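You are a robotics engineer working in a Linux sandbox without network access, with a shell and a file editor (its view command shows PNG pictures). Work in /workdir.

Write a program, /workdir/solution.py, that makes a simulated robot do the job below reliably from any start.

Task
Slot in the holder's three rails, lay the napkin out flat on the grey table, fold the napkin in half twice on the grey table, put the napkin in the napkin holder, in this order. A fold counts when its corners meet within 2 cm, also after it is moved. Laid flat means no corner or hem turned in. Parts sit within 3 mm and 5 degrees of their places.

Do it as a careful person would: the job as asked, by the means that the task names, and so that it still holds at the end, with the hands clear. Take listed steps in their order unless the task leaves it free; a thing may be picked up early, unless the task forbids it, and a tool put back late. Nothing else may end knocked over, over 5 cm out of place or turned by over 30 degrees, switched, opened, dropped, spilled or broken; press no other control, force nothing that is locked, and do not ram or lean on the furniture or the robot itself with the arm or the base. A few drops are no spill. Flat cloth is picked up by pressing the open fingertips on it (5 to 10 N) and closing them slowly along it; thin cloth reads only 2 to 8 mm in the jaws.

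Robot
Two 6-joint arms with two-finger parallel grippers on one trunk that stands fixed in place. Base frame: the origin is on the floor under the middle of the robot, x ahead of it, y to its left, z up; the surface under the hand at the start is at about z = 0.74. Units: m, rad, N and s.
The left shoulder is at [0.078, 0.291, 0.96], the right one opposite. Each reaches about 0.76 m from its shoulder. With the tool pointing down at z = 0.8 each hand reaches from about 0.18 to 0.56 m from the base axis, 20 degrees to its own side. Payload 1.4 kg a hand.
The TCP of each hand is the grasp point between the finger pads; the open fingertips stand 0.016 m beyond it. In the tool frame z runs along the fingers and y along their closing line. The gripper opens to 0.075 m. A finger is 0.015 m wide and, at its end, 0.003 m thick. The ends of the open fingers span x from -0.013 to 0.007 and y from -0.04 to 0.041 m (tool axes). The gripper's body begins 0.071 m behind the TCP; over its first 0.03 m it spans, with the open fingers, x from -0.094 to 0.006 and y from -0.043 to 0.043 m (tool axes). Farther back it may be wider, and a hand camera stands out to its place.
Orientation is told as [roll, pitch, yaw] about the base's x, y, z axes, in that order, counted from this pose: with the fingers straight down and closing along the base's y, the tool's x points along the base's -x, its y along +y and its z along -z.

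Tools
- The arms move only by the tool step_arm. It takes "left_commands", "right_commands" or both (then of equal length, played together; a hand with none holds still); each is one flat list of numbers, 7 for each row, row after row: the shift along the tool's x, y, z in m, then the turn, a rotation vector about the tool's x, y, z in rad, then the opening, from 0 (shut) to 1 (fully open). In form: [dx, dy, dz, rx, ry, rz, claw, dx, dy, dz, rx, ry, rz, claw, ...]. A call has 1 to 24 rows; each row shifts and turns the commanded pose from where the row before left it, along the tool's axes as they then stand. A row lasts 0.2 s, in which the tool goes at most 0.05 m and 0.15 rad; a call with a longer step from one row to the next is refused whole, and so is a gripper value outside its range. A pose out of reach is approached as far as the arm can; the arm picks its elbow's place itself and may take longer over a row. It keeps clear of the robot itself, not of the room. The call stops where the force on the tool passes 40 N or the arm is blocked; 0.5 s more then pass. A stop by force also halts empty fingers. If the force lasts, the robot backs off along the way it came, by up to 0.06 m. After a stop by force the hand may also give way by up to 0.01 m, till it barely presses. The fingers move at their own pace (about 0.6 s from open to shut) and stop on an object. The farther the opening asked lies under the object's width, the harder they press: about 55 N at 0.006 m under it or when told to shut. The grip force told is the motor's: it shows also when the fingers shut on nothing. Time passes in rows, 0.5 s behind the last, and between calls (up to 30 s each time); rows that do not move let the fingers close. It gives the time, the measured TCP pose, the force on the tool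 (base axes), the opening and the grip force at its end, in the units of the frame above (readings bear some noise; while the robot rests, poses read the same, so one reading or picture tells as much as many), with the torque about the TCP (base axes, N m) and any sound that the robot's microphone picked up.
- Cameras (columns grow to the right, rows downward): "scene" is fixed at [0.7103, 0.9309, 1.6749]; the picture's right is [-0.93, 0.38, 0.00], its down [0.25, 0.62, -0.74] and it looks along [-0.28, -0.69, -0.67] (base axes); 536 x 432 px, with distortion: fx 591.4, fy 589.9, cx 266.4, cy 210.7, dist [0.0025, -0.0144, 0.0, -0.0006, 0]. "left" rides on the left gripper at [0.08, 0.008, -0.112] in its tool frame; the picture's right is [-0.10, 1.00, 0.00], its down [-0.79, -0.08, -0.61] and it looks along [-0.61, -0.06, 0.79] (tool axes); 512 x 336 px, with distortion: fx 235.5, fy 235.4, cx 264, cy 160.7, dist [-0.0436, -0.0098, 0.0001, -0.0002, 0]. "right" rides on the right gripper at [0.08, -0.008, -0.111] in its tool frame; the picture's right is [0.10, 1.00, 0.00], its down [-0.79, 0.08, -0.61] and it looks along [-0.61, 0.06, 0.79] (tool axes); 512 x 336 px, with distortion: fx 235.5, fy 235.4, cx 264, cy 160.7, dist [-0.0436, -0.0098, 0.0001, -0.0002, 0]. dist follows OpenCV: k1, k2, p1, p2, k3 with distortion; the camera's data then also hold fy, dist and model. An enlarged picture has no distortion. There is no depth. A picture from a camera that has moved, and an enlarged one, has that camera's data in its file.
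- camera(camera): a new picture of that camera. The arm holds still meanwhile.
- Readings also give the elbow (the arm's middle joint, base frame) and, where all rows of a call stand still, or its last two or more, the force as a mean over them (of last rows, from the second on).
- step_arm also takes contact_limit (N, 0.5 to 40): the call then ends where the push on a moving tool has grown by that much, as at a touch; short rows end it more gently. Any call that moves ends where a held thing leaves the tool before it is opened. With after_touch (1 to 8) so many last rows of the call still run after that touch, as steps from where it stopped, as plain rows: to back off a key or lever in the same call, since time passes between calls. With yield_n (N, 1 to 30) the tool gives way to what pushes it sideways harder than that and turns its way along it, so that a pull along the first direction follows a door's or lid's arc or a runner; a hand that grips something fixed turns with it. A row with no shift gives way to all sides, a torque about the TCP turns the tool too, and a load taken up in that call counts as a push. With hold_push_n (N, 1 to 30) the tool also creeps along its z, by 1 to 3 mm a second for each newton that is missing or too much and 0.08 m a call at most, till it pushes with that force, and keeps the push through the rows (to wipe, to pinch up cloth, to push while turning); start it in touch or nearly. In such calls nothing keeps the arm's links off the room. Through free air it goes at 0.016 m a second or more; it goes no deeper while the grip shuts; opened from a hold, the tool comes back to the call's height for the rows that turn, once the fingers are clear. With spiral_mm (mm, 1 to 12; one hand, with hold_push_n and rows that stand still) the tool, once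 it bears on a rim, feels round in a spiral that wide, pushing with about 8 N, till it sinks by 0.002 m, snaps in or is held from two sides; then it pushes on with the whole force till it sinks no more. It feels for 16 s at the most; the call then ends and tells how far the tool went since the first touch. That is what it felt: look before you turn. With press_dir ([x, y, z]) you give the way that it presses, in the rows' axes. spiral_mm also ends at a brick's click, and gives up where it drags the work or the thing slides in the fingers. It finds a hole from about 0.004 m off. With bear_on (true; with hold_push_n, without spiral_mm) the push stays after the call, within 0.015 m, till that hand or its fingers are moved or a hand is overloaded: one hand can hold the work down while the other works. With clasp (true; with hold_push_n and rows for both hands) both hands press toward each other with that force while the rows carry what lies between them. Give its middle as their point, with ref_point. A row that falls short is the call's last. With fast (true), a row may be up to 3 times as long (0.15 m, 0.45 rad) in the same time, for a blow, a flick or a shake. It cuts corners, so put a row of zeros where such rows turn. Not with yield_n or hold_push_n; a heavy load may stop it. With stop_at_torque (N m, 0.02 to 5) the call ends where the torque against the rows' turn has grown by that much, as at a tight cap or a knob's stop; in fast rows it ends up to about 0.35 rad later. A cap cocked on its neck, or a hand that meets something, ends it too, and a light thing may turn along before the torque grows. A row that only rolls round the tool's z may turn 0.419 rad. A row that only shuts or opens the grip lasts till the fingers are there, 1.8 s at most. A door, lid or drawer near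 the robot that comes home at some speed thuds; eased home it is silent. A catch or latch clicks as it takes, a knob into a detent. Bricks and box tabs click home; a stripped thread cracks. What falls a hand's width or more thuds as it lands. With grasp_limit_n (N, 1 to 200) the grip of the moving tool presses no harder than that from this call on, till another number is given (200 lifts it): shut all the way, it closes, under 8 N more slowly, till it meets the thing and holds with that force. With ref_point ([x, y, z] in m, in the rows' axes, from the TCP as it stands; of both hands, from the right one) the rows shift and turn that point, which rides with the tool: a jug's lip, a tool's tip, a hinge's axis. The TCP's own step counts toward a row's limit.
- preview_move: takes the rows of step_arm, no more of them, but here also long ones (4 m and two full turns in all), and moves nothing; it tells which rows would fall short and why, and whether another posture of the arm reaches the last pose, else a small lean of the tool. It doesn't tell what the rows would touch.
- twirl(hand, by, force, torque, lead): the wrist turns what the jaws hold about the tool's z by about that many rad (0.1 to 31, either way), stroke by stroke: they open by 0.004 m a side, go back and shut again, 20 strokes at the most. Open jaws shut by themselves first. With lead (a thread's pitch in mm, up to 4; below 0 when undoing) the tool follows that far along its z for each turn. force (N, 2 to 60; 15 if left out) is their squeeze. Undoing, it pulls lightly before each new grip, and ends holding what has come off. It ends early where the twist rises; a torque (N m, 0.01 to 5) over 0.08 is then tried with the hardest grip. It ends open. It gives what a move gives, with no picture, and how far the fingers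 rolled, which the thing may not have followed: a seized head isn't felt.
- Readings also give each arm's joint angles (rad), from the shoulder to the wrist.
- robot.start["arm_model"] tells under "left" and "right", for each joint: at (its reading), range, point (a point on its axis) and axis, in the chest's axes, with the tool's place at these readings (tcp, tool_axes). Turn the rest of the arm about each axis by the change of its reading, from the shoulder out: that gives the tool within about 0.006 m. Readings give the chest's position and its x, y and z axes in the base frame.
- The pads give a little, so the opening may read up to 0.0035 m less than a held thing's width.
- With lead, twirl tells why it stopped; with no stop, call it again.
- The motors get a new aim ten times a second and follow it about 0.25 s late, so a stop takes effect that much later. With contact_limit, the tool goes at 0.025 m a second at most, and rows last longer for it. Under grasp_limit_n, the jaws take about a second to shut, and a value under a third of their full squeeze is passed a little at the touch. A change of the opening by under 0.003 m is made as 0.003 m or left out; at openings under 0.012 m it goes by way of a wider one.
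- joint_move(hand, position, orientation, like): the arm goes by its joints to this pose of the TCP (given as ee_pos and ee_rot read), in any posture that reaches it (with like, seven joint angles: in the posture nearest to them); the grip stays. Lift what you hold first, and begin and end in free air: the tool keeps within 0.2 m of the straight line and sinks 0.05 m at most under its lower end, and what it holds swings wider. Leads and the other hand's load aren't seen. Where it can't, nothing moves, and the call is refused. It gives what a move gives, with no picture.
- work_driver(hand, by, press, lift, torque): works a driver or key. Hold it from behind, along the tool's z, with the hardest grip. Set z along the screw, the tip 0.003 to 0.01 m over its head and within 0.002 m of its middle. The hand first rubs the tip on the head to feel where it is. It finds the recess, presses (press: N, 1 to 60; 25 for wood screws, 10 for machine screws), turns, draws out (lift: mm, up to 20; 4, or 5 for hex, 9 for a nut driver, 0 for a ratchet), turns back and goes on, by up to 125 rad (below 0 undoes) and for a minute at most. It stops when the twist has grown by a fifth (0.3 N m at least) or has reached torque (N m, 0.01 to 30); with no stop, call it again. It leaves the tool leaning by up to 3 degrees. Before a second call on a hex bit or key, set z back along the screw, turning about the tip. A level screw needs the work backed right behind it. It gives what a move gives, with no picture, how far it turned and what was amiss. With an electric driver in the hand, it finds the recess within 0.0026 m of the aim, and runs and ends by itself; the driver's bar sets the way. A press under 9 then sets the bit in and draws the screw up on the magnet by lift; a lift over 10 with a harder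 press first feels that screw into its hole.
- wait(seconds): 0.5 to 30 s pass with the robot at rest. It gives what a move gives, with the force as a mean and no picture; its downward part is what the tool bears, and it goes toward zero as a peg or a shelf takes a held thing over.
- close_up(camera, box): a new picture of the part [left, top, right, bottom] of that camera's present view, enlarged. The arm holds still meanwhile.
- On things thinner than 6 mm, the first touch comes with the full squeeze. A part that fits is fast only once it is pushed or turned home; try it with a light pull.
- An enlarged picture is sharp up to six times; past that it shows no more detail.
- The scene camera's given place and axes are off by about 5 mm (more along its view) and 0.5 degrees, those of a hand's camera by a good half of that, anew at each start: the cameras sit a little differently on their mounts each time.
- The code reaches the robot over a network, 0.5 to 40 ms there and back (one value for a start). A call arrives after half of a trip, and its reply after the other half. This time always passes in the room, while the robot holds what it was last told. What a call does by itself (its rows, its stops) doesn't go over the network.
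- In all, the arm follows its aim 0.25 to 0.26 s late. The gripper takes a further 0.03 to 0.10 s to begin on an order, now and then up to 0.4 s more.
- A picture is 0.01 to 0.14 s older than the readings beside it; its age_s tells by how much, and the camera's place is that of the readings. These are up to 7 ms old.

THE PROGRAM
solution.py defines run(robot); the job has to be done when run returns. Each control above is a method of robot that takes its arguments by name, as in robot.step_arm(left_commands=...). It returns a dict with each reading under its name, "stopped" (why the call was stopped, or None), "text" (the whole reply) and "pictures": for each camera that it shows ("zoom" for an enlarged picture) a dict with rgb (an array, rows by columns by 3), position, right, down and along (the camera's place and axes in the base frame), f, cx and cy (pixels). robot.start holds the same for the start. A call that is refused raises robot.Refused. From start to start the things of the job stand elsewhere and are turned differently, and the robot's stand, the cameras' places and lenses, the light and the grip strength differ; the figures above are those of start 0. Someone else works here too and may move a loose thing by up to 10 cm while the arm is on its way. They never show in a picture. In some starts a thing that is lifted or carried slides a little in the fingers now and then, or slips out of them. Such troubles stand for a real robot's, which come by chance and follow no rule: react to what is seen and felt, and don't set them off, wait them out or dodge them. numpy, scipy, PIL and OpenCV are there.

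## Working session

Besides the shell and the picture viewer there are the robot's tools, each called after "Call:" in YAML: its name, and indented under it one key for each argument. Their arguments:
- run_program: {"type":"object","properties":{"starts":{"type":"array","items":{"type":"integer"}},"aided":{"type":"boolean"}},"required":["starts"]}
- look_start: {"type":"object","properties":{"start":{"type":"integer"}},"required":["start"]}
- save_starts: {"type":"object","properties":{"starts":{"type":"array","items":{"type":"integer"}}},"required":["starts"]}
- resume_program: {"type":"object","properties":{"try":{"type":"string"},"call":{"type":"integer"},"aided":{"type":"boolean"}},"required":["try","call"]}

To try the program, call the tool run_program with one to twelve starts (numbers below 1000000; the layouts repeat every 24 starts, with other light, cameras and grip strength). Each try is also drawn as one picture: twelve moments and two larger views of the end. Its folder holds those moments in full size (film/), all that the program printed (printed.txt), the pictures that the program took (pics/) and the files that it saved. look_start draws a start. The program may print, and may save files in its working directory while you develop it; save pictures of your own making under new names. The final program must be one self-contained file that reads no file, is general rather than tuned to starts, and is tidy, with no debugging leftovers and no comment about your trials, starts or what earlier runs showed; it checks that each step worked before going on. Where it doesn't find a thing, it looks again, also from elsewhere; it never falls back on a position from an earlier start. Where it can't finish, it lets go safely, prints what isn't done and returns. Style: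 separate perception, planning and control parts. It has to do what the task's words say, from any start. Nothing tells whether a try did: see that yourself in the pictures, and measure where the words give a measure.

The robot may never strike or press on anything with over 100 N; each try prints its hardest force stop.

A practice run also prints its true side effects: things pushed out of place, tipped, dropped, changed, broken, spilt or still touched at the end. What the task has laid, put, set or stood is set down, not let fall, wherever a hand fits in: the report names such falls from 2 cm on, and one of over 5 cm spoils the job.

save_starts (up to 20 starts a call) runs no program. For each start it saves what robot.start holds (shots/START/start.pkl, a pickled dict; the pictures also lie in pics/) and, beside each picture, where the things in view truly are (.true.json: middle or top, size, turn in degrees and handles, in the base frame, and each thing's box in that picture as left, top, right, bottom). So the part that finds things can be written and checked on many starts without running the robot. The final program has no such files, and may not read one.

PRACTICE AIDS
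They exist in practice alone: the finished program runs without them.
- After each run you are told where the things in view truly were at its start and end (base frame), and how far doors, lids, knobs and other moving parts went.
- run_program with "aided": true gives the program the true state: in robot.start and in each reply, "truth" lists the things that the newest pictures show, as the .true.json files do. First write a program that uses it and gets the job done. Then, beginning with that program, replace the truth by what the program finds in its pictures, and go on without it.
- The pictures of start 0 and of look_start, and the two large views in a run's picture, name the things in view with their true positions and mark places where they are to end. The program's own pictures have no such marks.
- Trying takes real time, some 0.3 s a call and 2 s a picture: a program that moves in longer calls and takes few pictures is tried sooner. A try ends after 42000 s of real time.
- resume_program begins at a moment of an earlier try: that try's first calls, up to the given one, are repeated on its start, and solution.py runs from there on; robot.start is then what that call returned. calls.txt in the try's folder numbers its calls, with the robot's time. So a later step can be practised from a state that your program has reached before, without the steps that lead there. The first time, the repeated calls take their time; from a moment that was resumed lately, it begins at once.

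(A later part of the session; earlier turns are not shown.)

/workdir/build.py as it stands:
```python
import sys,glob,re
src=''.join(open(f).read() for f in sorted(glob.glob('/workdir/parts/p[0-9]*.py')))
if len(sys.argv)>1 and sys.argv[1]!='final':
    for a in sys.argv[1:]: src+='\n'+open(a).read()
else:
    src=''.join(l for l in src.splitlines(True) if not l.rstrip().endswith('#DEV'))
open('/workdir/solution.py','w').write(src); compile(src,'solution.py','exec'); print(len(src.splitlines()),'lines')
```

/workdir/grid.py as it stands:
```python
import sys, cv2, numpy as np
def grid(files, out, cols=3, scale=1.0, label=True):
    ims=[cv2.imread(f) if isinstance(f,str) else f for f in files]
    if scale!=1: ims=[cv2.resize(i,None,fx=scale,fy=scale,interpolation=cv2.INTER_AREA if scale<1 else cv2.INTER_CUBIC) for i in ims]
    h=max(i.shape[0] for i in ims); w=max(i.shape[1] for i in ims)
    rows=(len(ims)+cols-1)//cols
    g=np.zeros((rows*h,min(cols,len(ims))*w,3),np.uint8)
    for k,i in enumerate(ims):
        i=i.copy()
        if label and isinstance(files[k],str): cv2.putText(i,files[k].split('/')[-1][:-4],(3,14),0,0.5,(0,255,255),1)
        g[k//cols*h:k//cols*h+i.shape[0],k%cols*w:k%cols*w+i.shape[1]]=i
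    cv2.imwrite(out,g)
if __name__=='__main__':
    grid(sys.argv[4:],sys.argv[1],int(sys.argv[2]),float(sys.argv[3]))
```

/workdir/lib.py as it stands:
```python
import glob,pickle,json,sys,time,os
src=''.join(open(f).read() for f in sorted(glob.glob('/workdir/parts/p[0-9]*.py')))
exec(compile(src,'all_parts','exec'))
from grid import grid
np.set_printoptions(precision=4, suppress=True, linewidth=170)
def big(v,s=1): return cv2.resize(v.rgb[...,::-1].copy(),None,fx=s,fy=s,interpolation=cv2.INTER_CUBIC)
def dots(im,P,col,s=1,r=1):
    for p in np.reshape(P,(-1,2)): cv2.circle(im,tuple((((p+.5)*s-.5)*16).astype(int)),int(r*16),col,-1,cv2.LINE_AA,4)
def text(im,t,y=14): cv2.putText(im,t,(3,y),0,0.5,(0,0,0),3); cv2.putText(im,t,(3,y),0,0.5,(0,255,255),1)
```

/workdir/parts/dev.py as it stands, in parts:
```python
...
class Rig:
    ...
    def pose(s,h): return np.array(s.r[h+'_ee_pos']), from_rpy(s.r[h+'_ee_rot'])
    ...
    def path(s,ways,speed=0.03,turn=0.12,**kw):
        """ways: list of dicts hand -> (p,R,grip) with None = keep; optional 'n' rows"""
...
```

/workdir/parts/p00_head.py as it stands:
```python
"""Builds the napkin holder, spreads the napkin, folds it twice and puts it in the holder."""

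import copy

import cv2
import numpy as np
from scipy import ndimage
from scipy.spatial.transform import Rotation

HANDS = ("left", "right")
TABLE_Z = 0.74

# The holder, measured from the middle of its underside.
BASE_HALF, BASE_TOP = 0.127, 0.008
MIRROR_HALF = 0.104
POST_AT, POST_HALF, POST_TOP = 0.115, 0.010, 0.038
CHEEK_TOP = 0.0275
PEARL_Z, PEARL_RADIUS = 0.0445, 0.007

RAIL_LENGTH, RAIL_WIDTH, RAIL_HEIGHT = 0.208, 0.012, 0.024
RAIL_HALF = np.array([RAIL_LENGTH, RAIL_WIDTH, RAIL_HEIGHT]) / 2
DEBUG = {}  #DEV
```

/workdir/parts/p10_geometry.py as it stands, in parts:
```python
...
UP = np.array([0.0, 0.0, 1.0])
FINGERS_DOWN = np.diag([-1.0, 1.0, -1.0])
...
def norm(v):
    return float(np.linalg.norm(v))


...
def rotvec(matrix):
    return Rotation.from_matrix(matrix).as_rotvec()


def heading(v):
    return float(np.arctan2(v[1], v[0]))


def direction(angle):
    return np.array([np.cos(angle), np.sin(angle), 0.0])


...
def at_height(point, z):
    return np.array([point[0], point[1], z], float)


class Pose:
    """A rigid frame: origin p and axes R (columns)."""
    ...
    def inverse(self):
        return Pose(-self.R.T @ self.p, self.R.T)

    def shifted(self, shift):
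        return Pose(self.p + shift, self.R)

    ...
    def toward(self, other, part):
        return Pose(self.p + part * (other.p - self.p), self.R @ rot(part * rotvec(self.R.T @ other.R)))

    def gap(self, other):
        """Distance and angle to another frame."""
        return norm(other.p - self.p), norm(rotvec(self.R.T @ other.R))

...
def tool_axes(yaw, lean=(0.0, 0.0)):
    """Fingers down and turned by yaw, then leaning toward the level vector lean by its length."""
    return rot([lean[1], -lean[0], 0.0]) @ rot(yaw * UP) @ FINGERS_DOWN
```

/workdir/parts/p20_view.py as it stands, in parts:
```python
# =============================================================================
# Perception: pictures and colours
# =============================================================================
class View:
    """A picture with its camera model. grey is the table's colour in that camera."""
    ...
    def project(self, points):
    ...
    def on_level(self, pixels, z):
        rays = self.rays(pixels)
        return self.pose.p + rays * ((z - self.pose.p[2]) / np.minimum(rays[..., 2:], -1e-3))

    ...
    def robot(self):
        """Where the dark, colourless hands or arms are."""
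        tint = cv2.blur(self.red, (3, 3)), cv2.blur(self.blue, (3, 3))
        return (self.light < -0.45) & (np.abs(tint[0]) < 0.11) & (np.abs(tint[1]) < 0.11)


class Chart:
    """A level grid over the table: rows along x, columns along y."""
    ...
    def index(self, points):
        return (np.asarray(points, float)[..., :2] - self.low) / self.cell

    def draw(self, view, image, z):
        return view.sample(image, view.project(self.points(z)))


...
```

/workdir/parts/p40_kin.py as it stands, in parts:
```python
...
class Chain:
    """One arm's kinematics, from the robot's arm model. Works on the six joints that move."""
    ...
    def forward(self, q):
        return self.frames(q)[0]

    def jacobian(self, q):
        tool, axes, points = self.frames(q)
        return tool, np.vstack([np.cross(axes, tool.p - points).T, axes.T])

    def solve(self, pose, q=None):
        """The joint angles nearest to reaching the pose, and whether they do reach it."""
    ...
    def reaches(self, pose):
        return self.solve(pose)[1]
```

```bash
cd /workdir && cat > parts/p60_control.py <<'E'


# =============================================================================
# Control: the arms
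# =============================================================================

class Halt(Exception):
    """A step that cannot be finished."""


class Arm:
    """One arm's readings and commands.

    goal is where the tool is meant to be. The pose that the robot is told, aim, leads it by
    what the joints' friction takes, and by what a wanted push on the work takes."""

    BEHIND = np.array([-6, -27, -13, -14, -12, -11]) * 1e-3
    AHEAD = np.array([6, 18, 16, 11, 12, 11]) * 1e-3
    STIFFNESS = np.array([80.0, 80.0, 80.0, 10.0, 10.0, 10.0])

    def __init__(self, name, start):
        self.name, self.side = name, 1 if name == "left" else -1
        self.chain = Chain(start["arm_model"][name], Pose(start["chest position"], np.array(start["chest axes"]).T))
        self.opening = JAW_TRAVEL
        self.read(start)
        self.restart()

    def read(self, reply):
        axes = Rotation.from_euler("xyz", reply[self.name + "_ee_rot"]).as_matrix() @ FINGERS_DOWN
        self.pose = Pose(reply[self.name + "_ee_pos"], axes)
        self.q = np.array(reply[self.name + "_joint angles"])[Chain.MOVING]
        self.width = reply[self.name + "_gripper_width"]
        self.squeeze = reply[self.name + "_gripper_force"]

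    def restart(self):
        """Takes the command to lie where the arm is."""
        self.aim_q = self.goal_q = self.q
        self.goal, self.lead, self.push = self.chain.forward(self.q), np.zeros(6), np.zeros(3)

    def stay(self):
        """Makes the place that the arm has got to its goal."""
        self.goal_q, self.goal = self.q, self.chain.forward(self.q)

    def advance(self, q, push):
        """Moves the goal on to these joint angles, and gives the aim that brings the arm there."""
        self.lead = np.clip(self.lead + 5 * (q - self.goal_q), self.BEHIND, self.AHEAD)
        (self.goal, slopes), self.goal_q, self.push = self.chain.jacobian(q), q, push
        return q + self.lead + slopes[:3].T @ push / self.STIFFNESS

    def trim(self):
        """The aim that takes out what is left of the error in free air."""
        error = self.goal_q - self.q
        lag = np.clip(self.aim_q - self.q, 1.5 * self.BEHIND, 1.5 * self.AHEAD)
        self.aim_q = self.q + lag
        lead = np.where(error > 0, np.maximum(lag, 0.8 * self.AHEAD), np.minimum(lag, 0.8 * self.BEHIND))
        self.lead = np.where(np.abs(error) > 0.0015, lead, lag - error)
        return self.goal_q + self.lead

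    @property
    def tip(self):
        return self.pose @ FINGERTIP

    @property
    def miss(self):
        return self.goal @ FINGERTIP - self.tip


class Way:
    """A waypoint: the tool's pose, the jaws' opening and the force to push with. None keeps the pose or opening."""

    def __init__(self, pose=None, opening=None, push=(0.0, 0.0, 0.0), swing=False):
        self.pose, self.opening, self.push, self.swing = pose, opening, np.array(push, float), swing


class Rig:
    """The robot's arms and cameras."""

    def __init__(self, robot):
        self.robot = robot
        self.arms = {name: Arm(name, robot.start) for name in HANDS}
        self.left, self.right = self.arms["left"], self.arms["right"]
        self.grey = {name: View(picture).grey for name, picture in robot.start["pictures"].items()}
        self.reply = robot.start

    def other(self, arm):
        return self.left if arm is self.right else self.right

    def read(self, reply):
        self.reply = reply
        for arm in self.arms.values():
            arm.read(reply)

    def look(self, camera, box=None):
        if box is None:
            reply = self.robot.camera(camera=camera)
        else:
            reply = self.robot.close_up(camera=camera, box=[int(v) for v in box])
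        picture = reply["pictures"][camera if box is None else "zoom"]
        record(self, camera, picture, reply)  #DEV
        return View(picture, self.grey[camera])

    def move(self, *legs, speed=0.035, settle=0.0, **options):
        """Runs legs, each a dict from arm to Way, the arms in step. speed is in metres a row.

        With settle, it corrects the end till it is that near. Tells whether it ran to its end."""
        tracks = {arm: [] for arm in self.arms.values() if any(arm in leg for leg in legs)}
        for number, leg in enumerate(legs):
            count = max(self.rows_for(arm, way, speed) for arm, way in leg.items())
            parts = np.arange(1, count + 1) / count
            if number == len(legs) - 1 and count > 1:
                parts = np.r_[parts[:-1], 1 - 0.3 / count, 1.0]
            for arm, track in tracks.items():
                track += self.track(arm, leg.get(arm, Way(push=arm.push)), parts)
        done = self.play(tracks, **options)
        if done and settle:
            self.settle(list(tracks), settle)
        return done

    def go(self, arm, pose=None, opening=None, push=(0.0, 0.0, 0.0), swing=False, **options):
        return self.move({arm: Way(pose, opening, push, swing)}, **options)

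    def settle(self, arms, within, tries=3):
        for _ in range(tries):
            off = [arm for arm in arms if norm(arm.miss) > within or arm.goal.gap(arm.pose)[1] > 8 * within]
            if not off:
                return
            self.play({arm: [(arm.trim(), arm.opening)] for arm in off})

    @staticmethod
    def rows_for(arm, way, speed):
        goal = arm.goal if way.pose is None else way.pose
        shift, turn = arm.goal.gap(goal)
        if way.swing:
            turn = max(turn, np.abs(arm.chain.solve(goal)[0] - arm.goal_q).max())
        jaws = 0.0 if way.opening is None else abs(way.opening - arm.opening)
        return int(np.ceil(max(shift / speed, turn / min(0.13, 6 * speed), norm(way.push - arm.push) / 4,
                               jaws / speed if speed < 0.01 else 0.0, 0.5)))

    @staticmethod
    def track(arm, way, parts):
        """The aims and openings of one leg: straight, or by the joints if it is a swing."""
        begin, begin_q, push, opening = arm.goal, arm.goal_q, arm.push, arm.opening
        end = begin if way.pose is None else way.pose
        end_q = arm.chain.solve(end)[0] if way.swing else None
        arm.opening = opening if way.opening is None else float(np.clip(way.opening, 0, JAW_TRAVEL))
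        rows = []
        for part in parts:
            if way.swing:
                q = begin_q + part * (end_q - begin_q)
            else:
                q, reached = arm.chain.solve(begin.toward(end, part), arm.goal_q)
                if not reached: log('UNREACHED', arm.name, begin.toward(end, part).p, arm.chain.forward(q).gap(begin.toward(end, part)))  #DEV
            rows.append((arm.advance(q, push + part * (way.push - push)), opening + part * (arm.opening - opening)))
        return rows

    def play(self, tracks, **options):
        """Sends tracks of (aim, opening) as rows that keep to the robot's limits."""
        rows = {arm: [] for arm in tracks}
        last = {arm: arm.aim_q for arm in tracks}
        for aims in zip(*tracks.values()):
            gaps = [arm.chain.forward(last[arm]).gap(arm.chain.forward(q)) for arm, (q, _) in zip(tracks, aims)]
            count = int(np.ceil(max(max(shift / 0.047, turn / 0.143, 0.5) for shift, turn in gaps)))
            for arm, (q, opening) in zip(tracks, aims):
                for before, after in zip(np.linspace(last[arm], q, count + 1), np.linspace(last[arm], q, count + 1)[1:]):
                    step = arm.chain.forward(before).inverse() @ arm.chain.forward(after)
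                    rows[arm].append((after, [*step.p, *rotvec(step.R), opening / JAW_TRAVEL]))
                last[arm] = q
        for first in range(0, len(next(iter(rows.values()))), 24):
            chunks = {arm: rows[arm][first:first + 24] for arm in rows}
            self.read(self.robot.step_arm(**{arm.name + "_commands": [float(v) for _, row in chunk for v in row]
                                             for arm, chunk in chunks.items()}, **options))
            for arm, chunk in chunks.items():
                arm.aim_q = chunk[-1][0]
            trace(self, chunks)  #DEV
            if self.reply["stopped"]:
                for arm in chunks:
                    arm.restart()
                return False
        return True
E
cat >> parts/p00_head.py <<'E'

JAW_TRAVEL = 0.075
FINGERTIP = np.array([-0.003, 0.0, 0.016])
E
cat > parts/p05_dev.py <<'E'
import sys, os, time, pickle  #DEV
np.set_printoptions(precision=4, suppress=True, linewidth=190)  #DEV
DEV = dict(pics=[], t0=time.time(), file=None, truth=None, tag='')  #DEV
def log(*a):  #DEV
    if DEV['file'] is None: DEV['file'] = open('log.txt', 'a', buffering=1) if '/runs/' in os.getcwd() else sys.stdout  #DEV
    print(*a, file=DEV['file'])  #DEV
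def record(rig, camera, picture, reply):  #DEV
    DEV['truth'] = reply.get('truth', DEV['truth']); n = len(DEV['pics']); DEV['pics'].append(n)  #DEV
    os.makedirs('rec', exist_ok=True)  #DEV
    pic = dict(picture); pic['rgb'] = cv2.imencode('.png', picture['rgb'][..., ::-1])[1]  #DEV
    pickle.dump(dict(pic=pic, cam=camera, tag=DEV['tag'], grey=rig.grey[camera], truth=reply.get('truth'), r={k: v for k, v in rig.reply.items() if k not in ('pictures', 'text', 'truth')}), open(f'rec/{n:03d}.pkl', 'wb'))  #DEV
    log(f'  pic {n} {camera} {DEV["tag"]}')  #DEV
def trace(rig, chunks):  #DEV
    DEV['calls'] = DEV.get('calls', 0) + 1  #DEV
    for a, c in chunks.items(): log(f"    t={rig.reply['time_s']:.1f} real={time.time()-DEV['t0']:.0f} {a.name[0]} n={len(c)} tip={(a.tip*1000).round(1)} miss={(a.miss*1000).round(1)} rot={np.degrees(rotvec(a.goal.R@a.pose.R.T)).round(1)} lag={((a.aim_q-a.q)*1000).round(0)} F={rig.reply[a.name+'_wrist_force']} w={a.width} gf={a.squeeze} {rig.reply['stopped'] or ''}")  #DEV
def truth(name): return [t for t in DEV['truth'] if t['name'] == name]  #DEV
def start_number(): return int(os.getcwd().split('start')[-1].split('_')[0])  #DEV
E
cat >> lib.py <<'E'
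def load(f):
    d=pickle.load(open(f,'rb')); d['pic']['rgb']=cv2.imdecode(d['pic']['rgb'],1)[...,::-1].copy(); d['view']=View(d['pic'],d['grey']); d['file']=f
    d['pose']={h:Pose(d['r'][h+'_ee_pos'],Rotation.from_euler('xyz',d['r'][h+'_ee_rot']).as_matrix()@FINGERS_DOWN) for h in HANDS}
    return d
def recs(run): return [load(f) for f in sorted(glob.glob(f'/workdir/runs/{run}/rec/*.pkl'))]
def shot(k):
    return pickle.load(open(f'/workdir/shots/{k}/start.pkl','rb')), json.load(open(f'/workdir/shots/{k}/pics/000_scene.true.json'))['things']
E
cat > sheet.py <<'E'
# python3 sheet.py run cols scale [first last | cam= | tag=] : contact sheet of recorded pictures
from lib import *
runs=sorted(glob.glob('/workdir/runs/'+sys.argv[1])); cols=int(sys.argv[2]); sc=float(sys.argv[3]); sel=sys.argv[4:]
ims=[]
for run in runs:
    for f in sorted(glob.glob(run+'/rec/*.pkl')):
        n=int(f[-7:-4]); d=pickle.load(open(f,'rb')); ok=True
        for s in sel:
            if s.startswith('cam='): ok&=d['cam'] in s[4:].split(',')
            elif s.startswith('tag='): ok&=any(d['tag'].startswith(t) for t in s[4:].split(','))
            elif '-' in s: a,b=s.split('-'); ok&=int(a)<=n<=int(b)
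            else: ok&=n in map(int,s.split(','))
        if not ok: continue
        im=cv2.imdecode(d['pic']['rgb'],1); im=cv2.resize(im,None,fx=sc,fy=sc,interpolation=cv2.INTER_AREA if sc<1 else cv2.INTER_CUBIC)
        text(im,f"{run.split('start')[-1]}:{n} {d['cam'][0]} {d['tag']}"); ims.append(im)
grid(ims,'view/a.png',cols); print(len(ims))
E
python3 - <<'E'
import sys; sys.path.insert(0,'/workdir')
from lib import *
ims=[]
for k in range(24):
    st,T=shot(k); n=[x for x in T if x['name']=='napkin'][0]
    v=View(st['pictures']['scene']); C=Chart(np.array(n['centre'])-.17,np.array(n['centre'])+.17,.0015)
    im=np.dstack([C.draw(v,v.rgb[...,c],0.745) for c in (2,1,0)]).astype(np.uint8)
    for i,c in enumerate(n['own_corners']):
        p=C.index(v.on_level(v.project(c),.745))[::-1]; cv2.putText(im,str(i),tuple(p.astype(int)),0,.4,(0,255,0)); dots(im,p,(0,255,0))
    im=im.copy(); text(im,str(k)); ims.append(im)
grid(ims,'/workdir/view/a.png',6)
E
```

```text
(no output)
```

View /workdir/view/a.png

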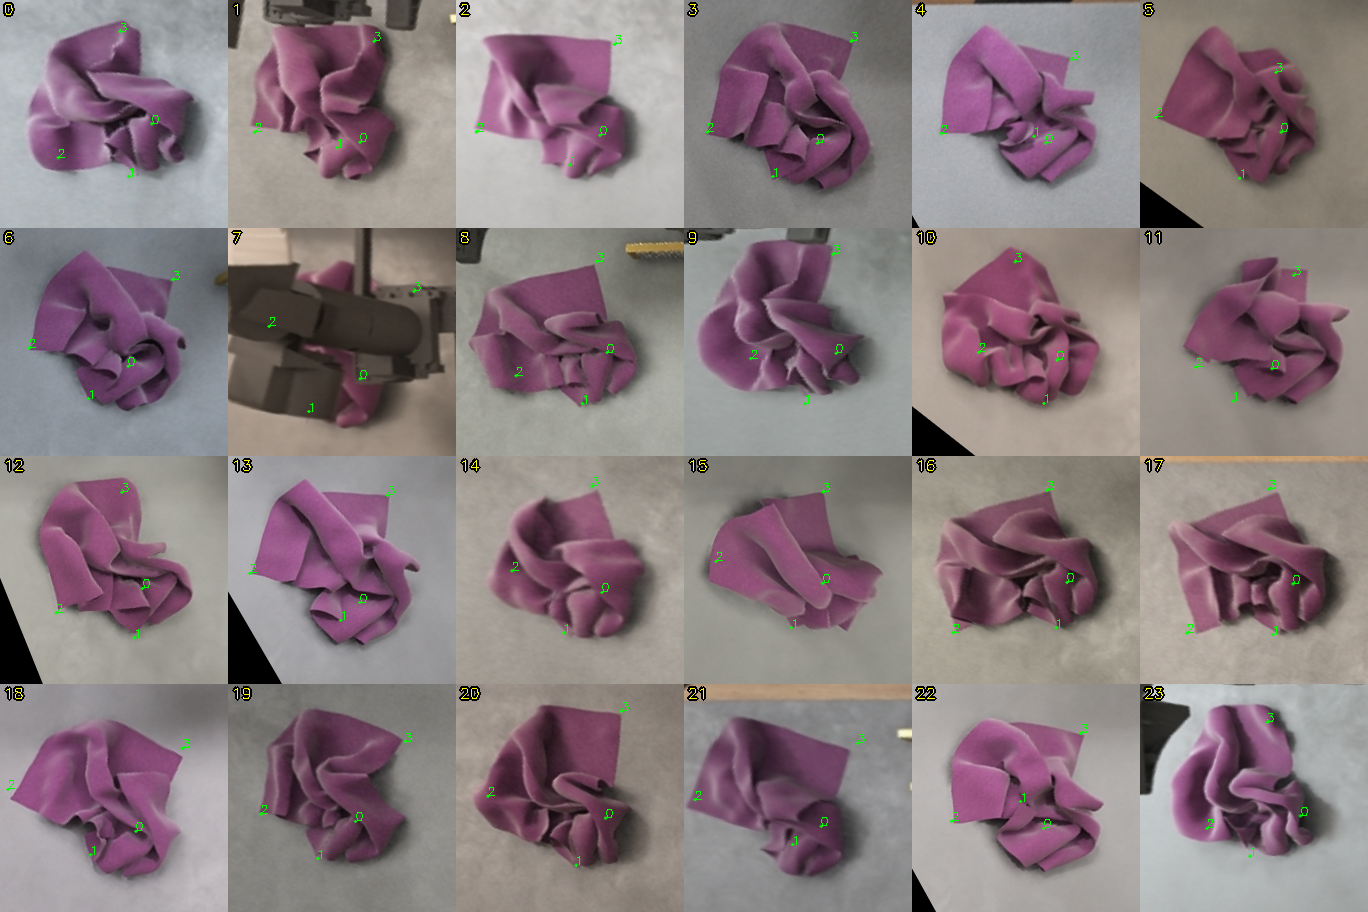

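```bash
cd /workdir
cat > expc.py <<'E'
def tip_pose(tip, axes): return Pose(np.asarray(tip,float) - axes @ FINGERTIP, axes)
def held(arm, tip, yaw, least=0.0):
    out = direction(heading(np.asarray(tip) - arm.chain.base))
    for lean in np.arange(least, 1.3, 0.08):
        if arm.chain.reaches(tip_pose(tip, tool_axes(yaw, out[:2]*lean)).shifted(0.008*UP+0.005*out)): break
    return tip_pose(tip, tool_axes(yaw, out[:2]*lean))
def pinch_pose(arm, point, yaw):
    best=None
    for cost,d,lean in sorted((abs(d)+abs(l)*.8,d,l) for d in np.arange(-1.6,1.61,.1) for l in np.arange(0,.65,.1)):
        P=tip_pose(point, tool_axes(yaw+d, direction(yaw+d)[:2]*lean))
        if arm.chain.reaches(P) and arm.chain.reaches(P.shifted(.06*UP)): return P, yaw+d
def napkin(rig,tag,cams=('scene',)):
    DEV['tag']=tag
    for c in cams: rig.look(c)
    n=truth('napkin')
    if n: log(tag,'NAPKIN',n[0]['own_corners'],n[0]['lies_open'],n[0]['top_z']); return np.array(n[0]['own_corners']),np.array(n[0]['centre'])
def press(rig, poses, force=8):
    rig.move({a:Way(P.shifted(-0.008*UP)) for a,P in poses.items()},speed=.012)
    for a in poses: a.stay()
    rig.move({a:Way(push=-force*UP) for a in poses})
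def pinch(rig, poses, opening, force=8, tag='pinch'):
    rig.move({a:Way(P.shifted(0.02*UP),opening) for a,P in poses.items()},speed=.025,settle=.002)
    DEV['tag']=tag+'-hover'
    for a in poses: rig.look(a.name)
    press(rig,poses,force)
    DEV['tag']=tag+'-press'
    for a in poses: rig.look(a.name)
    rig.move({a:Way(opening=0,push=-force*UP) for a in poses},{a:Way(push=-force*UP) for a in poses},{a:Way(push=-force*UP) for a in poses},speed=.006)
    DEV['tag']=tag+'-shut'
    for a in poses: rig.look(a.name)
def park(rig,arms,first=None):
    rig.move({a:Way(a.goal.shifted(UP*max(0,.88-a.goal.p[2]))) for a in arms},{a:Way(held(a,[0.30,a.side*.3-.1,.95],-a.side*.5),swing=True) for a in arms})
E
cat > exp.py <<'E'
def run(robot):
    rig=Rig(robot); L,R=rig.left,rig.right; k=start_number()
    DEV['truth']=robot.start['truth']
    H=np.array([t for t in truth('napkin holder') if 'top' in t][0]['top'])
    park(rig,[L,R]); C,N=napkin(rig,'start',('scene','left','right'))
    yc=min(H[1]-.33,-0.03); x0=max(H[0]-.25,.25)
    poses={};yaws={};inw={}
    for a,c,o in ((L,C[3],C[2]),(R,C[2],C[3])):
        d=direction(heading(N-c)); inw[a]=heading(d)
        poses[a],yaws[a]=pinch_pose(a,at_height(c+.025*d,TABLE_Z),heading(d)); log(a.name,'yaw',heading(d),yaws[a],poses[a].R[:,2])
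    rig.move({a:Way(P.shifted(.08*UP),.035,swing=True) for a,P in poses.items()})
    pinch(rig,poses,.035); napkin(rig,'shut')
    rig.move({a:Way(a.goal.shifted(.05*UP)) for a in poses},speed=.015); napkin(rig,'lift',('scene','left','right'))
    fin={a:-a.side*np.pi/4+np.clip(yaws[a]-inw[a],-.5,.5) for a in poses}
    def both(x,z,half,**kw): return {a:Way(held(a,[x,yc+a.side*half,z],fin[a]),**kw) for a in poses}
    rig.move({a:Way(held(a,at_height(a.tip,.9),yaws[a])) for a in poses},both(x0+.22,1.06,.11,swing=True),speed=.03); napkin(rig,'up')
    for half in (.125,.135,.145):
        rig.move(both(x0+.22,1.06,half),speed=.01); napkin(rig,f'taut{half}')
    rig.move(both(x0+.28,1.05,.13),speed=.02)
    rig.move(both(x0+.26,.97,.13),both(x0+.2,.89,.13),both(x0+.12,.81,.13),speed=.025); napkin(rig,'laying')
    rig.move(both(x0+.05,.77,.13),both(x0,.745,.132),speed=.02); napkin(rig,'laid',('scene','left','right'))
    rig.move({a:Way(opening=.04) for a in poses},speed=.009); napkin(rig,'open',('left','right'))
    park(rig,[L,R]); napkin(rig,'end',('scene','left','right'))
E
python3 build.py expc.py exp.py
```

```text
648 lines
```

Call:
run_program:
  starts: [2,3,4,18,19,22]
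  aided: true

```text
start 2: the program ran to its end; ended at 43 s after 45 calls; force stops 0; side effects: none; picture: runs/009_start2/film.png
truly, at the start (base frame, m): rhinestone rail middle [0.293, 0.263, 0.752], turned -86.0 degrees; rhinestone rail middle [0.34, 0.225, 0.752], turned -86.0 degrees; rhinestone rail middle [0.379, 0.228, 0.752], turned -91.0 degrees; napkin middle [0.462, -0.142, 0.756], its own corners [[0.494, -0.1, 0.741], [0.538, -0.131, 0.757], [0.489, -0.286, 0.741], [0.357, -0.078, 0.741]], 32% lying open; grey table top [0.595, -0.07, 0.74], turned -90.0 degrees; napkin holder top [0.54, 0.205, 0.748], turned -90.0 degrees; little drawer middle [0.344, 0.455, 0.755], turned -90.0 degrees; little drawer middle [0.344, 0.58, 0.755], turned -90.0 degrees; little drawer middle [0.499, 0.415, 0.755], turned -90.0 degrees; chest top middle [0.505, 0.558, 0.755], turned -90.0 degrees; chest base middle [0.495, 0.73, 0.812], turned -90.0 degrees; pearl cap middle [0.305, 0.83, 0.753], turned -90.0 degrees; pearl cap middle [0.355, 0.83, 0.753], turned -90.0 degrees; napkin holder middle [0.54, 0.205, 0.766], turned -90.0 degrees
truly, at the end (base frame, m): rhinestone rail middle [0.293, 0.263, 0.752], turned -86.0 degrees; rhinestone rail middle [0.34, 0.225, 0.752], turned -86.0 degrees; rhinestone rail middle [0.379, 0.228, 0.752], turned -91.0 degrees; napkin middle [0.482, -0.223, 0.754], its own corners [[0.458, -0.144, 0.741], [0.507, -0.267, 0.74], [0.331, -0.265, 0.745], [0.468, -0.306, 0.741]], 29% lying open; grey table top [0.595, -0.07, 0.74], turned -90.0 degrees; napkin holder top [0.54, 0.205, 0.748], turned -90.0 degrees; red tape gun middle [0.449, -0.576, 0.769], turned 10.0 degrees; napkin holder middle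 [0.54, 0.205, 0.766], turned -90.0 degrees; little drawer middle [0.344, 0.455, 0.755], turned -90.0 degrees; little drawer middle [0.499, 0.415, 0.755], turned -90.0 degrees; brown carton left bottom flap middle [0.358, -0.765, 0.748], turned to 0.0 degrees (shut 90.0, open 0.0); little drawer middle [0.344, 0.58, 0.755], turned -90.0 degrees; brown carton left wall middle [0.445, -0.765, 0.748], turned to 2.0 degrees (shut 90.0, open 0.0); brown carton front bottom flap middle [0.354, -0.79, 0.742], turned to 0.0 degrees (shut 90.0, open 0.0); chest top middle [0.505, 0.558, 0.755], turned -90.0 degrees
truly, parts that move: brown carton left bottom flap turns from 90 (shut) to 0 (open) degrees: 0 at the start, 0 to 0 on the way, 0 at the end; brown carton left wall turns from 90 (shut) to 0 (open) degrees: 2 at the start, 2 to 2 on the way, 2 at the end; brown carton front bottom flap turns from 90 (shut) to 0 (open) degrees: 0 at the start, 0 to 0 on the way, 0 at the end

start 3: the program ran to its end; ended at 37 s after 45 calls; force stops 0; side effects: none; picture: runs/009_start3/film.png
truly, at the start (base frame, m): rhinestone rail middle [0.255, 0.262, 0.752], turned -94.0 degrees; rhinestone rail middle [0.207, 0.322, 0.752], turned 90.0 degrees; rhinestone rail middle [0.297, 0.345, 0.752], turned 89.0 degrees; napkin middle [0.425, -0.049, 0.754], its own corners [[0.468, -0.017, 0.741], [0.518, -0.084, 0.741], [0.451, -0.183, 0.741], [0.314, 0.034, 0.741]], 36% lying open; grey table top [0.545, 0.03, 0.74], turned -90.0 degrees; napkin holder top [0.49, 0.305, 0.748], turned -90.0 degrees; napkin holder middle [0.49, 0.305, 0.766], turned -90.0 degrees; little drawer middle [0.449, 0.515, 0.755], turned -90.0 degrees; little drawer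 middle [0.294, 0.555, 0.755], turned -90.0 degrees; little drawer middle [0.294, 0.68, 0.755], turned -90.0 degrees; chest top middle [0.455, 0.658, 0.755], turned -90.0 degrees
truly, at the end (base frame, m): rhinestone rail middle [0.255, 0.262, 0.752], turned -94.0 degrees; rhinestone rail middle [0.207, 0.322, 0.752], turned 90.0 degrees; rhinestone rail middle [0.297, 0.345, 0.752], turned 89.0 degrees; napkin middle [0.445, -0.102, 0.754], its own corners [[0.471, -0.028, 0.741], [0.557, -0.088, 0.752], [0.291, -0.188, 0.741], [0.359, -0.208, 0.741]], 32% lying open; grey table top [0.545, 0.03, 0.74], turned -90.0 degrees; napkin holder top [0.49, 0.305, 0.748], turned -90.0 degrees; red tape gun middle [0.399, -0.476, 0.769], turned 10.0 degrees; napkin holder middle [0.49, 0.305, 0.766], turned -90.0 degrees; brown carton left bottom flap middle [0.308, -0.665, 0.748], turned to 0.0 degrees (shut 90.0, open 0.0); brown carton left wall middle [0.395, -0.665, 0.748], turned to 2.0 degrees (shut 90.0, open 0.0); brown carton front bottom flap middle [0.304, -0.69, 0.742], turned to 0.0 degrees (shut 90.0, open 0.0); brown carton middle [0.395, -0.69, 0.742], turned -90.0 degrees; brown carton left top flap middle [0.483, -0.665, 0.748], turned to 0.0 degrees (shut 90.0, open 0.0); little drawer middle [0.449, 0.515, 0.755], turned -90.0 degrees; little drawer middle [0.294, 0.555, 0.755], turned -90.0 degrees; brown carton front top flap middle [0.487, -0.69, 0.742], turned to 0.0 degrees (shut 90.0, open 0.0)
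truly, parts that move: brown carton left wall turns from 90 (shut) to 0 (open) degrees: 2 at the start, 2 to 2 on the way, 2 at the end; brown carton left top flap turns from 90 (shut) to 0 (open) degrees: 0 at the start, 0 to 0 on the way, 0 at the end; brown carton left bottom flap turns from 90 (shut) to 0 (open) degrees: 0 at the start, 0 to 0 on the way, 0 at the end; brown carton front bottom flap turns from 90 (shut) to 0 (open) degrees: 0 at the start, 0 to 0 on the way, 0 at the end; brown carton front top flap turns from 90 (shut) to 0 (open) degrees: 0 at the start, 0 to 0 on the way, 0 at the end

start 4: the program ran to its end; ended at 38 s after 45 calls; force stops 0; side effects: none; picture: runs/009_start4/film.png
truly, at the start (base frame, m): rhinestone rail middle [0.3, 0.164, 0.752], turned -93.0 degrees; rhinestone rail middle [0.338, 0.188, 0.752], turned -92.0 degrees; rhinestone rail middle [0.381, 0.176, 0.752], turned -94.0 degrees; napkin middle [0.415, -0.202, 0.757], its own corners [[0.457, -0.169, 0.741], [0.469, -0.221, 0.79], [0.443, -0.327, 0.741], [0.331, -0.13, 0.741]], 30% lying open; grey table top [0.595, -0.07, 0.74], turned -90.0 degrees; napkin holder top [0.54, 0.205, 0.748], turned -90.0 degrees; napkin holder middle [0.54, 0.205, 0.766], turned -90.0 degrees; little drawer middle [0.344, 0.455, 0.755], turned -90.0 degrees; little drawer middle [0.499, 0.415, 0.755], turned -90.0 degrees
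truly, at the end (base frame, m): rhinestone rail middle [0.3, 0.164, 0.752], turned -93.0 degrees; rhinestone rail middle [0.338, 0.188, 0.752], turned -92.0 degrees; rhinestone rail middle [0.381, 0.176, 0.752], turned -94.0 degrees; napkin middle [0.455, -0.233, 0.755], its own corners [[0.424, -0.19, 0.741], [0.553, -0.161, 0.741], [0.276, -0.283, 0.741], [0.572, -0.288, 0.741]], 30% lying open; grey table top [0.595, -0.07, 0.74], turned -90.0 degrees; napkin holder top [0.54, 0.205, 0.748], turned -90.0 degrees; red tape gun middle [0.449, -0.576, 0.769], turned 10.0 degrees; napkin holder middle [0.54, 0.205, 0.766], turned -90.0 degrees; little drawer middle [0.344, 0.455, 0.755], turned -90.0 degrees; little drawer middle [0.499, 0.415, 0.755], turned -90.0 degrees; little drawer middle [0.344, 0.58, 0.755], turned -90.0 degrees; brown carton left bottom flap middle [0.358, -0.765, 0.748], turned to 0.0 degrees (shut 90.0, open 0.0); brown carton left wall middle [0.445, -0.765, 0.748], turned to 2.0 degrees (shut 90.0, open 0.0)
truly, parts that move: brown carton left bottom flap turns from 90 (shut) to 0 (open) degrees: 0 at the start, 0 to 0 on the way, 0 at the end; brown carton left wall turns from 90 (shut) to 0 (open) degrees: 2 at the start, 2 to 2 on the way, 2 at the end

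start 18: the program ran to its end; ended at 43 s after 45 calls; force stops 0; side effects: none; picture: runs/009_start18/film.png
truly, at the start (base frame, m): rhinestone rail middle [0.264, 0.147, 0.752], turned 85.0 degrees; rhinestone rail middle [0.327, 0.24, 0.752], turned 79.0 degrees; rhinestone rail middle [0.381, 0.214, 0.752], turned -87.0 degrees; napkin middle [0.459, -0.144, 0.755], its own corners [[0.508, -0.11, 0.741], [0.546, -0.179, 0.751], [0.445, -0.303, 0.741], [0.383, -0.04, 0.741]], 37% lying open; grey table top [0.595, -0.07, 0.74], turned -90.0 degrees; napkin holder top [0.54, 0.205, 0.748], turned -90.0 degrees; napkin holder middle [0.54, 0.205, 0.766], turned -90.0 degrees; little drawer middle [0.344, 0.455, 0.755], turned -90.0 degrees; little drawer middle [0.499, 0.415, 0.755], turned -90.0 degrees
truly, at the end (base frame, m): rhinestone rail middle [0.264, 0.147, 0.752], turned 85.0 degrees; rhinestone rail middle [0.327, 0.24, 0.752], turned 79.0 degrees; rhinestone rail middle [0.381, 0.214, 0.752], turned -87.0 degrees; napkin middle [0.471, -0.234, 0.755], its own corners [[0.5, -0.159, 0.741], [0.571, -0.303, 0.741], [0.26, -0.251, 0.752], [0.491, -0.268, 0.74]], 34% lying open; grey table top [0.595, -0.07, 0.74], turned -90.0 degrees; napkin holder top [0.54, 0.205, 0.748], turned -90.0 degrees; red tape gun middle [0.449, -0.576, 0.769], turned 10.0 degrees; napkin holder middle [0.54, 0.205, 0.766], turned -90.0 degrees; little drawer middle [0.344, 0.455, 0.755], turned -90.0 degrees; little drawer middle [0.499, 0.415, 0.755], turned -90.0 degrees; brown carton left bottom flap middle [0.358, -0.765, 0.748], turned to 0.0 degrees (shut 90.0, open 0.0); little drawer middle [0.344, 0.58, 0.755], turned -90.0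 degrees
truly, parts that move: brown carton left bottom flap turns from 90 (shut) to 0 (open) degrees: 0 at the start, 0 to 0 on the way, 0 at the end

start 19: the program ran to its end; ended at 38 s after 45 calls; force stops 0; side effects: none; picture: runs/009_start19/film.png
truly, at the start (base frame, m): rhinestone rail middle [0.218, 0.221, 0.752], turned -90.0 degrees; rhinestone rail middle [0.263, 0.183, 0.752], turned -82.0 degrees; rhinestone rail middle [0.334, 0.199, 0.752], turned -92.0 degrees; napkin middle [0.451, -0.138, 0.757], its own corners [[0.485, -0.12, 0.741], [0.543, -0.17, 0.75], [0.474, -0.262, 0.741], [0.365, -0.045, 0.741]], 33% lying open; grey table top [0.545, -0.07, 0.74], turned -90.0 degrees; napkin holder top [0.49, 0.205, 0.748], turned -90.0 degrees; little drawer middle [0.294, 0.58, 0.755], turned -90.0 degrees; little drawer middle [0.294, 0.455, 0.755], turned -90.0 degrees; chest top middle [0.455, 0.558, 0.755], turned -90.0 degrees; little drawer middle [0.449, 0.415, 0.755], turned -90.0 degrees; chest base middle [0.445, 0.73, 0.812], turned -90.0 degrees; pearl cap middle [0.305, 0.83, 0.753], turned -90.0 degrees; grooved post middle [0.375, 0.855, 0.807], turned -90.0 degrees; pearl cap middle [0.255, 0.83, 0.753], turned -90.0 degrees; pearl cap middle [0.305, 0.88, 0.753], turned -90.0 degrees; chest leaflet middle [0.694, 0.58, 0.873], turned -90.0 degrees
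truly, at the end (base frame, m): rhinestone rail middle [0.218, 0.221, 0.752], turned -90.0 degrees; rhinestone rail middle [0.263, 0.183, 0.752], turned -82.0 degrees; rhinestone rail middle [0.334, 0.199, 0.752], turned -92.0 degrees; napkin middle [0.416, -0.229, 0.754], its own corners [[0.471, -0.154, 0.741], [0.527, -0.209, 0.746], [0.242, -0.263, 0.743], [0.43, -0.277, 0.742]], 32% lying open; grey table top [0.545, -0.07, 0.74], turned -90.0 degrees; napkin holder top [0.49, 0.205, 0.748], turned -90.0 degrees; red tape gun middle [0.399, -0.576, 0.769], turned 10.0 degrees; napkin holder middle [0.49, 0.205, 0.766], turned -90.0 degrees; little drawer middle [0.294, 0.455, 0.755], turned -90.0 degrees; little drawer middle [0.449, 0.415, 0.755], turned -90.0 degrees; brown carton left bottom flap middle [0.308, -0.765, 0.748], turned to 0.0 degrees (shut 90.0, open 0.0); brown carton left wall middle [0.395, -0.765, 0.748], turned to 2.0 degrees (shut 90.0, open 0.0); little drawer middle [0.294, 0.58, 0.755], turned -90.0 degrees; brown carton front bottom flap middle [0.304, -0.79, 0.742], turned to 0.0 degrees (shut 90.0, open 0.0); chest top middle [0.455, 0.558, 0.755], turned -90.0 degrees
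truly, parts that move: brown carton left bottom flap turns from 90 (shut) to 0 (open) degrees: 0 at the start, 0 to 0 on the way, 0 at the end; brown carton left wall turns from 90 (shut) to 0 (open) degrees: 2 at the start, 2 to 2 on the way, 2 at the end; brown carton front bottom flap turns from 90 (shut) to 0 (open) degrees: 0 at the start, 0 to 0 on the way, 0 at the end

start 22: the program ran to its end; ended at 58 s after 44 calls; force stops 0; side effects: none; picture: runs/009_start22/film.png
truly, at the start (base frame, m): rhinestone rail middle [0.232, 0.258, 0.752], turned -93.0 degrees; rhinestone rail middle [0.279, 0.201, 0.752], turned -90.0 degrees; rhinestone rail middle [0.326, 0.16, 0.752], turned 98.0 degrees; napkin middle [0.462, -0.172, 0.758], its own corners [[0.507, -0.142, 0.741], [0.479, -0.206, 0.78], [0.496, -0.281, 0.741], [0.364, -0.087, 0.742]], 31% lying open; grey table top [0.545, -0.07, 0.74], turned -90.0 degrees; napkin holder top [0.49, 0.205, 0.748], turned -90.0 degrees; napkin holder middle [0.49, 0.205, 0.766], turned -90.0 degrees; little drawer middle [0.294, 0.455, 0.755], turned -90.0 degrees; little drawer middle [0.449, 0.415, 0.755], turned -90.0 degrees
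truly, at the end (base frame, m): rhinestone rail middle [0.232, 0.258, 0.752], turned -93.0 degrees; rhinestone rail middle [0.279, 0.201, 0.752], turned -90.0 degrees; rhinestone rail middle [0.326, 0.16, 0.752], turned 98.0 degrees; napkin middle [0.381, -0.106, 0.742], its own corners [[0.472, 0.059, 0.741], [0.55, -0.261, 0.741], [0.222, -0.273, 0.745], [0.218, 0.041, 0.742]], 90% lying open; grey table top [0.545, -0.07, 0.74], turned -90.0 degrees; napkin holder top [0.49, 0.205, 0.748], turned -90.0 degrees; red tape gun middle [0.399, -0.576, 0.769], turned 10.0 degrees; napkin holder middle [0.49, 0.205, 0.766], turned -90.0 degrees; little drawer middle [0.294, 0.455, 0.755], turned -90.0 degrees; little drawer middle [0.449, 0.415, 0.755], turned -90.0 degrees; brown carton left bottom flap middle [0.308, -0.765, 0.748], turned to 0.0 degrees (shut 90.0, open 0.0); brown carton left wall middle [0.395, -0.765, 0.748], turned to 2.0 degrees (shut 90.0, open 0.0); brown carton front bottom flap middle [0.304, -0.79, 0.742], turned to 0.0 degrees (shut 90.0, open 0.0); little drawer middle [0.294, 0.58, 0.755], turned -90.0 degrees
truly, parts that move: brown carton left wall turns from 90 (shut) to 0 (open) degrees: 2 at the start, 2 to 2 on the way, 2 at the end; brown carton left bottom flap turns from 90 (shut) to 0 (open) degrees: 0 at the start, 0 to 0 on the way, 0 at the end; brown carton front bottom flap turns from 90 (shut) to 0 (open) degrees: 0 at the start, 0 to 0 on the way, 0 at the end
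```

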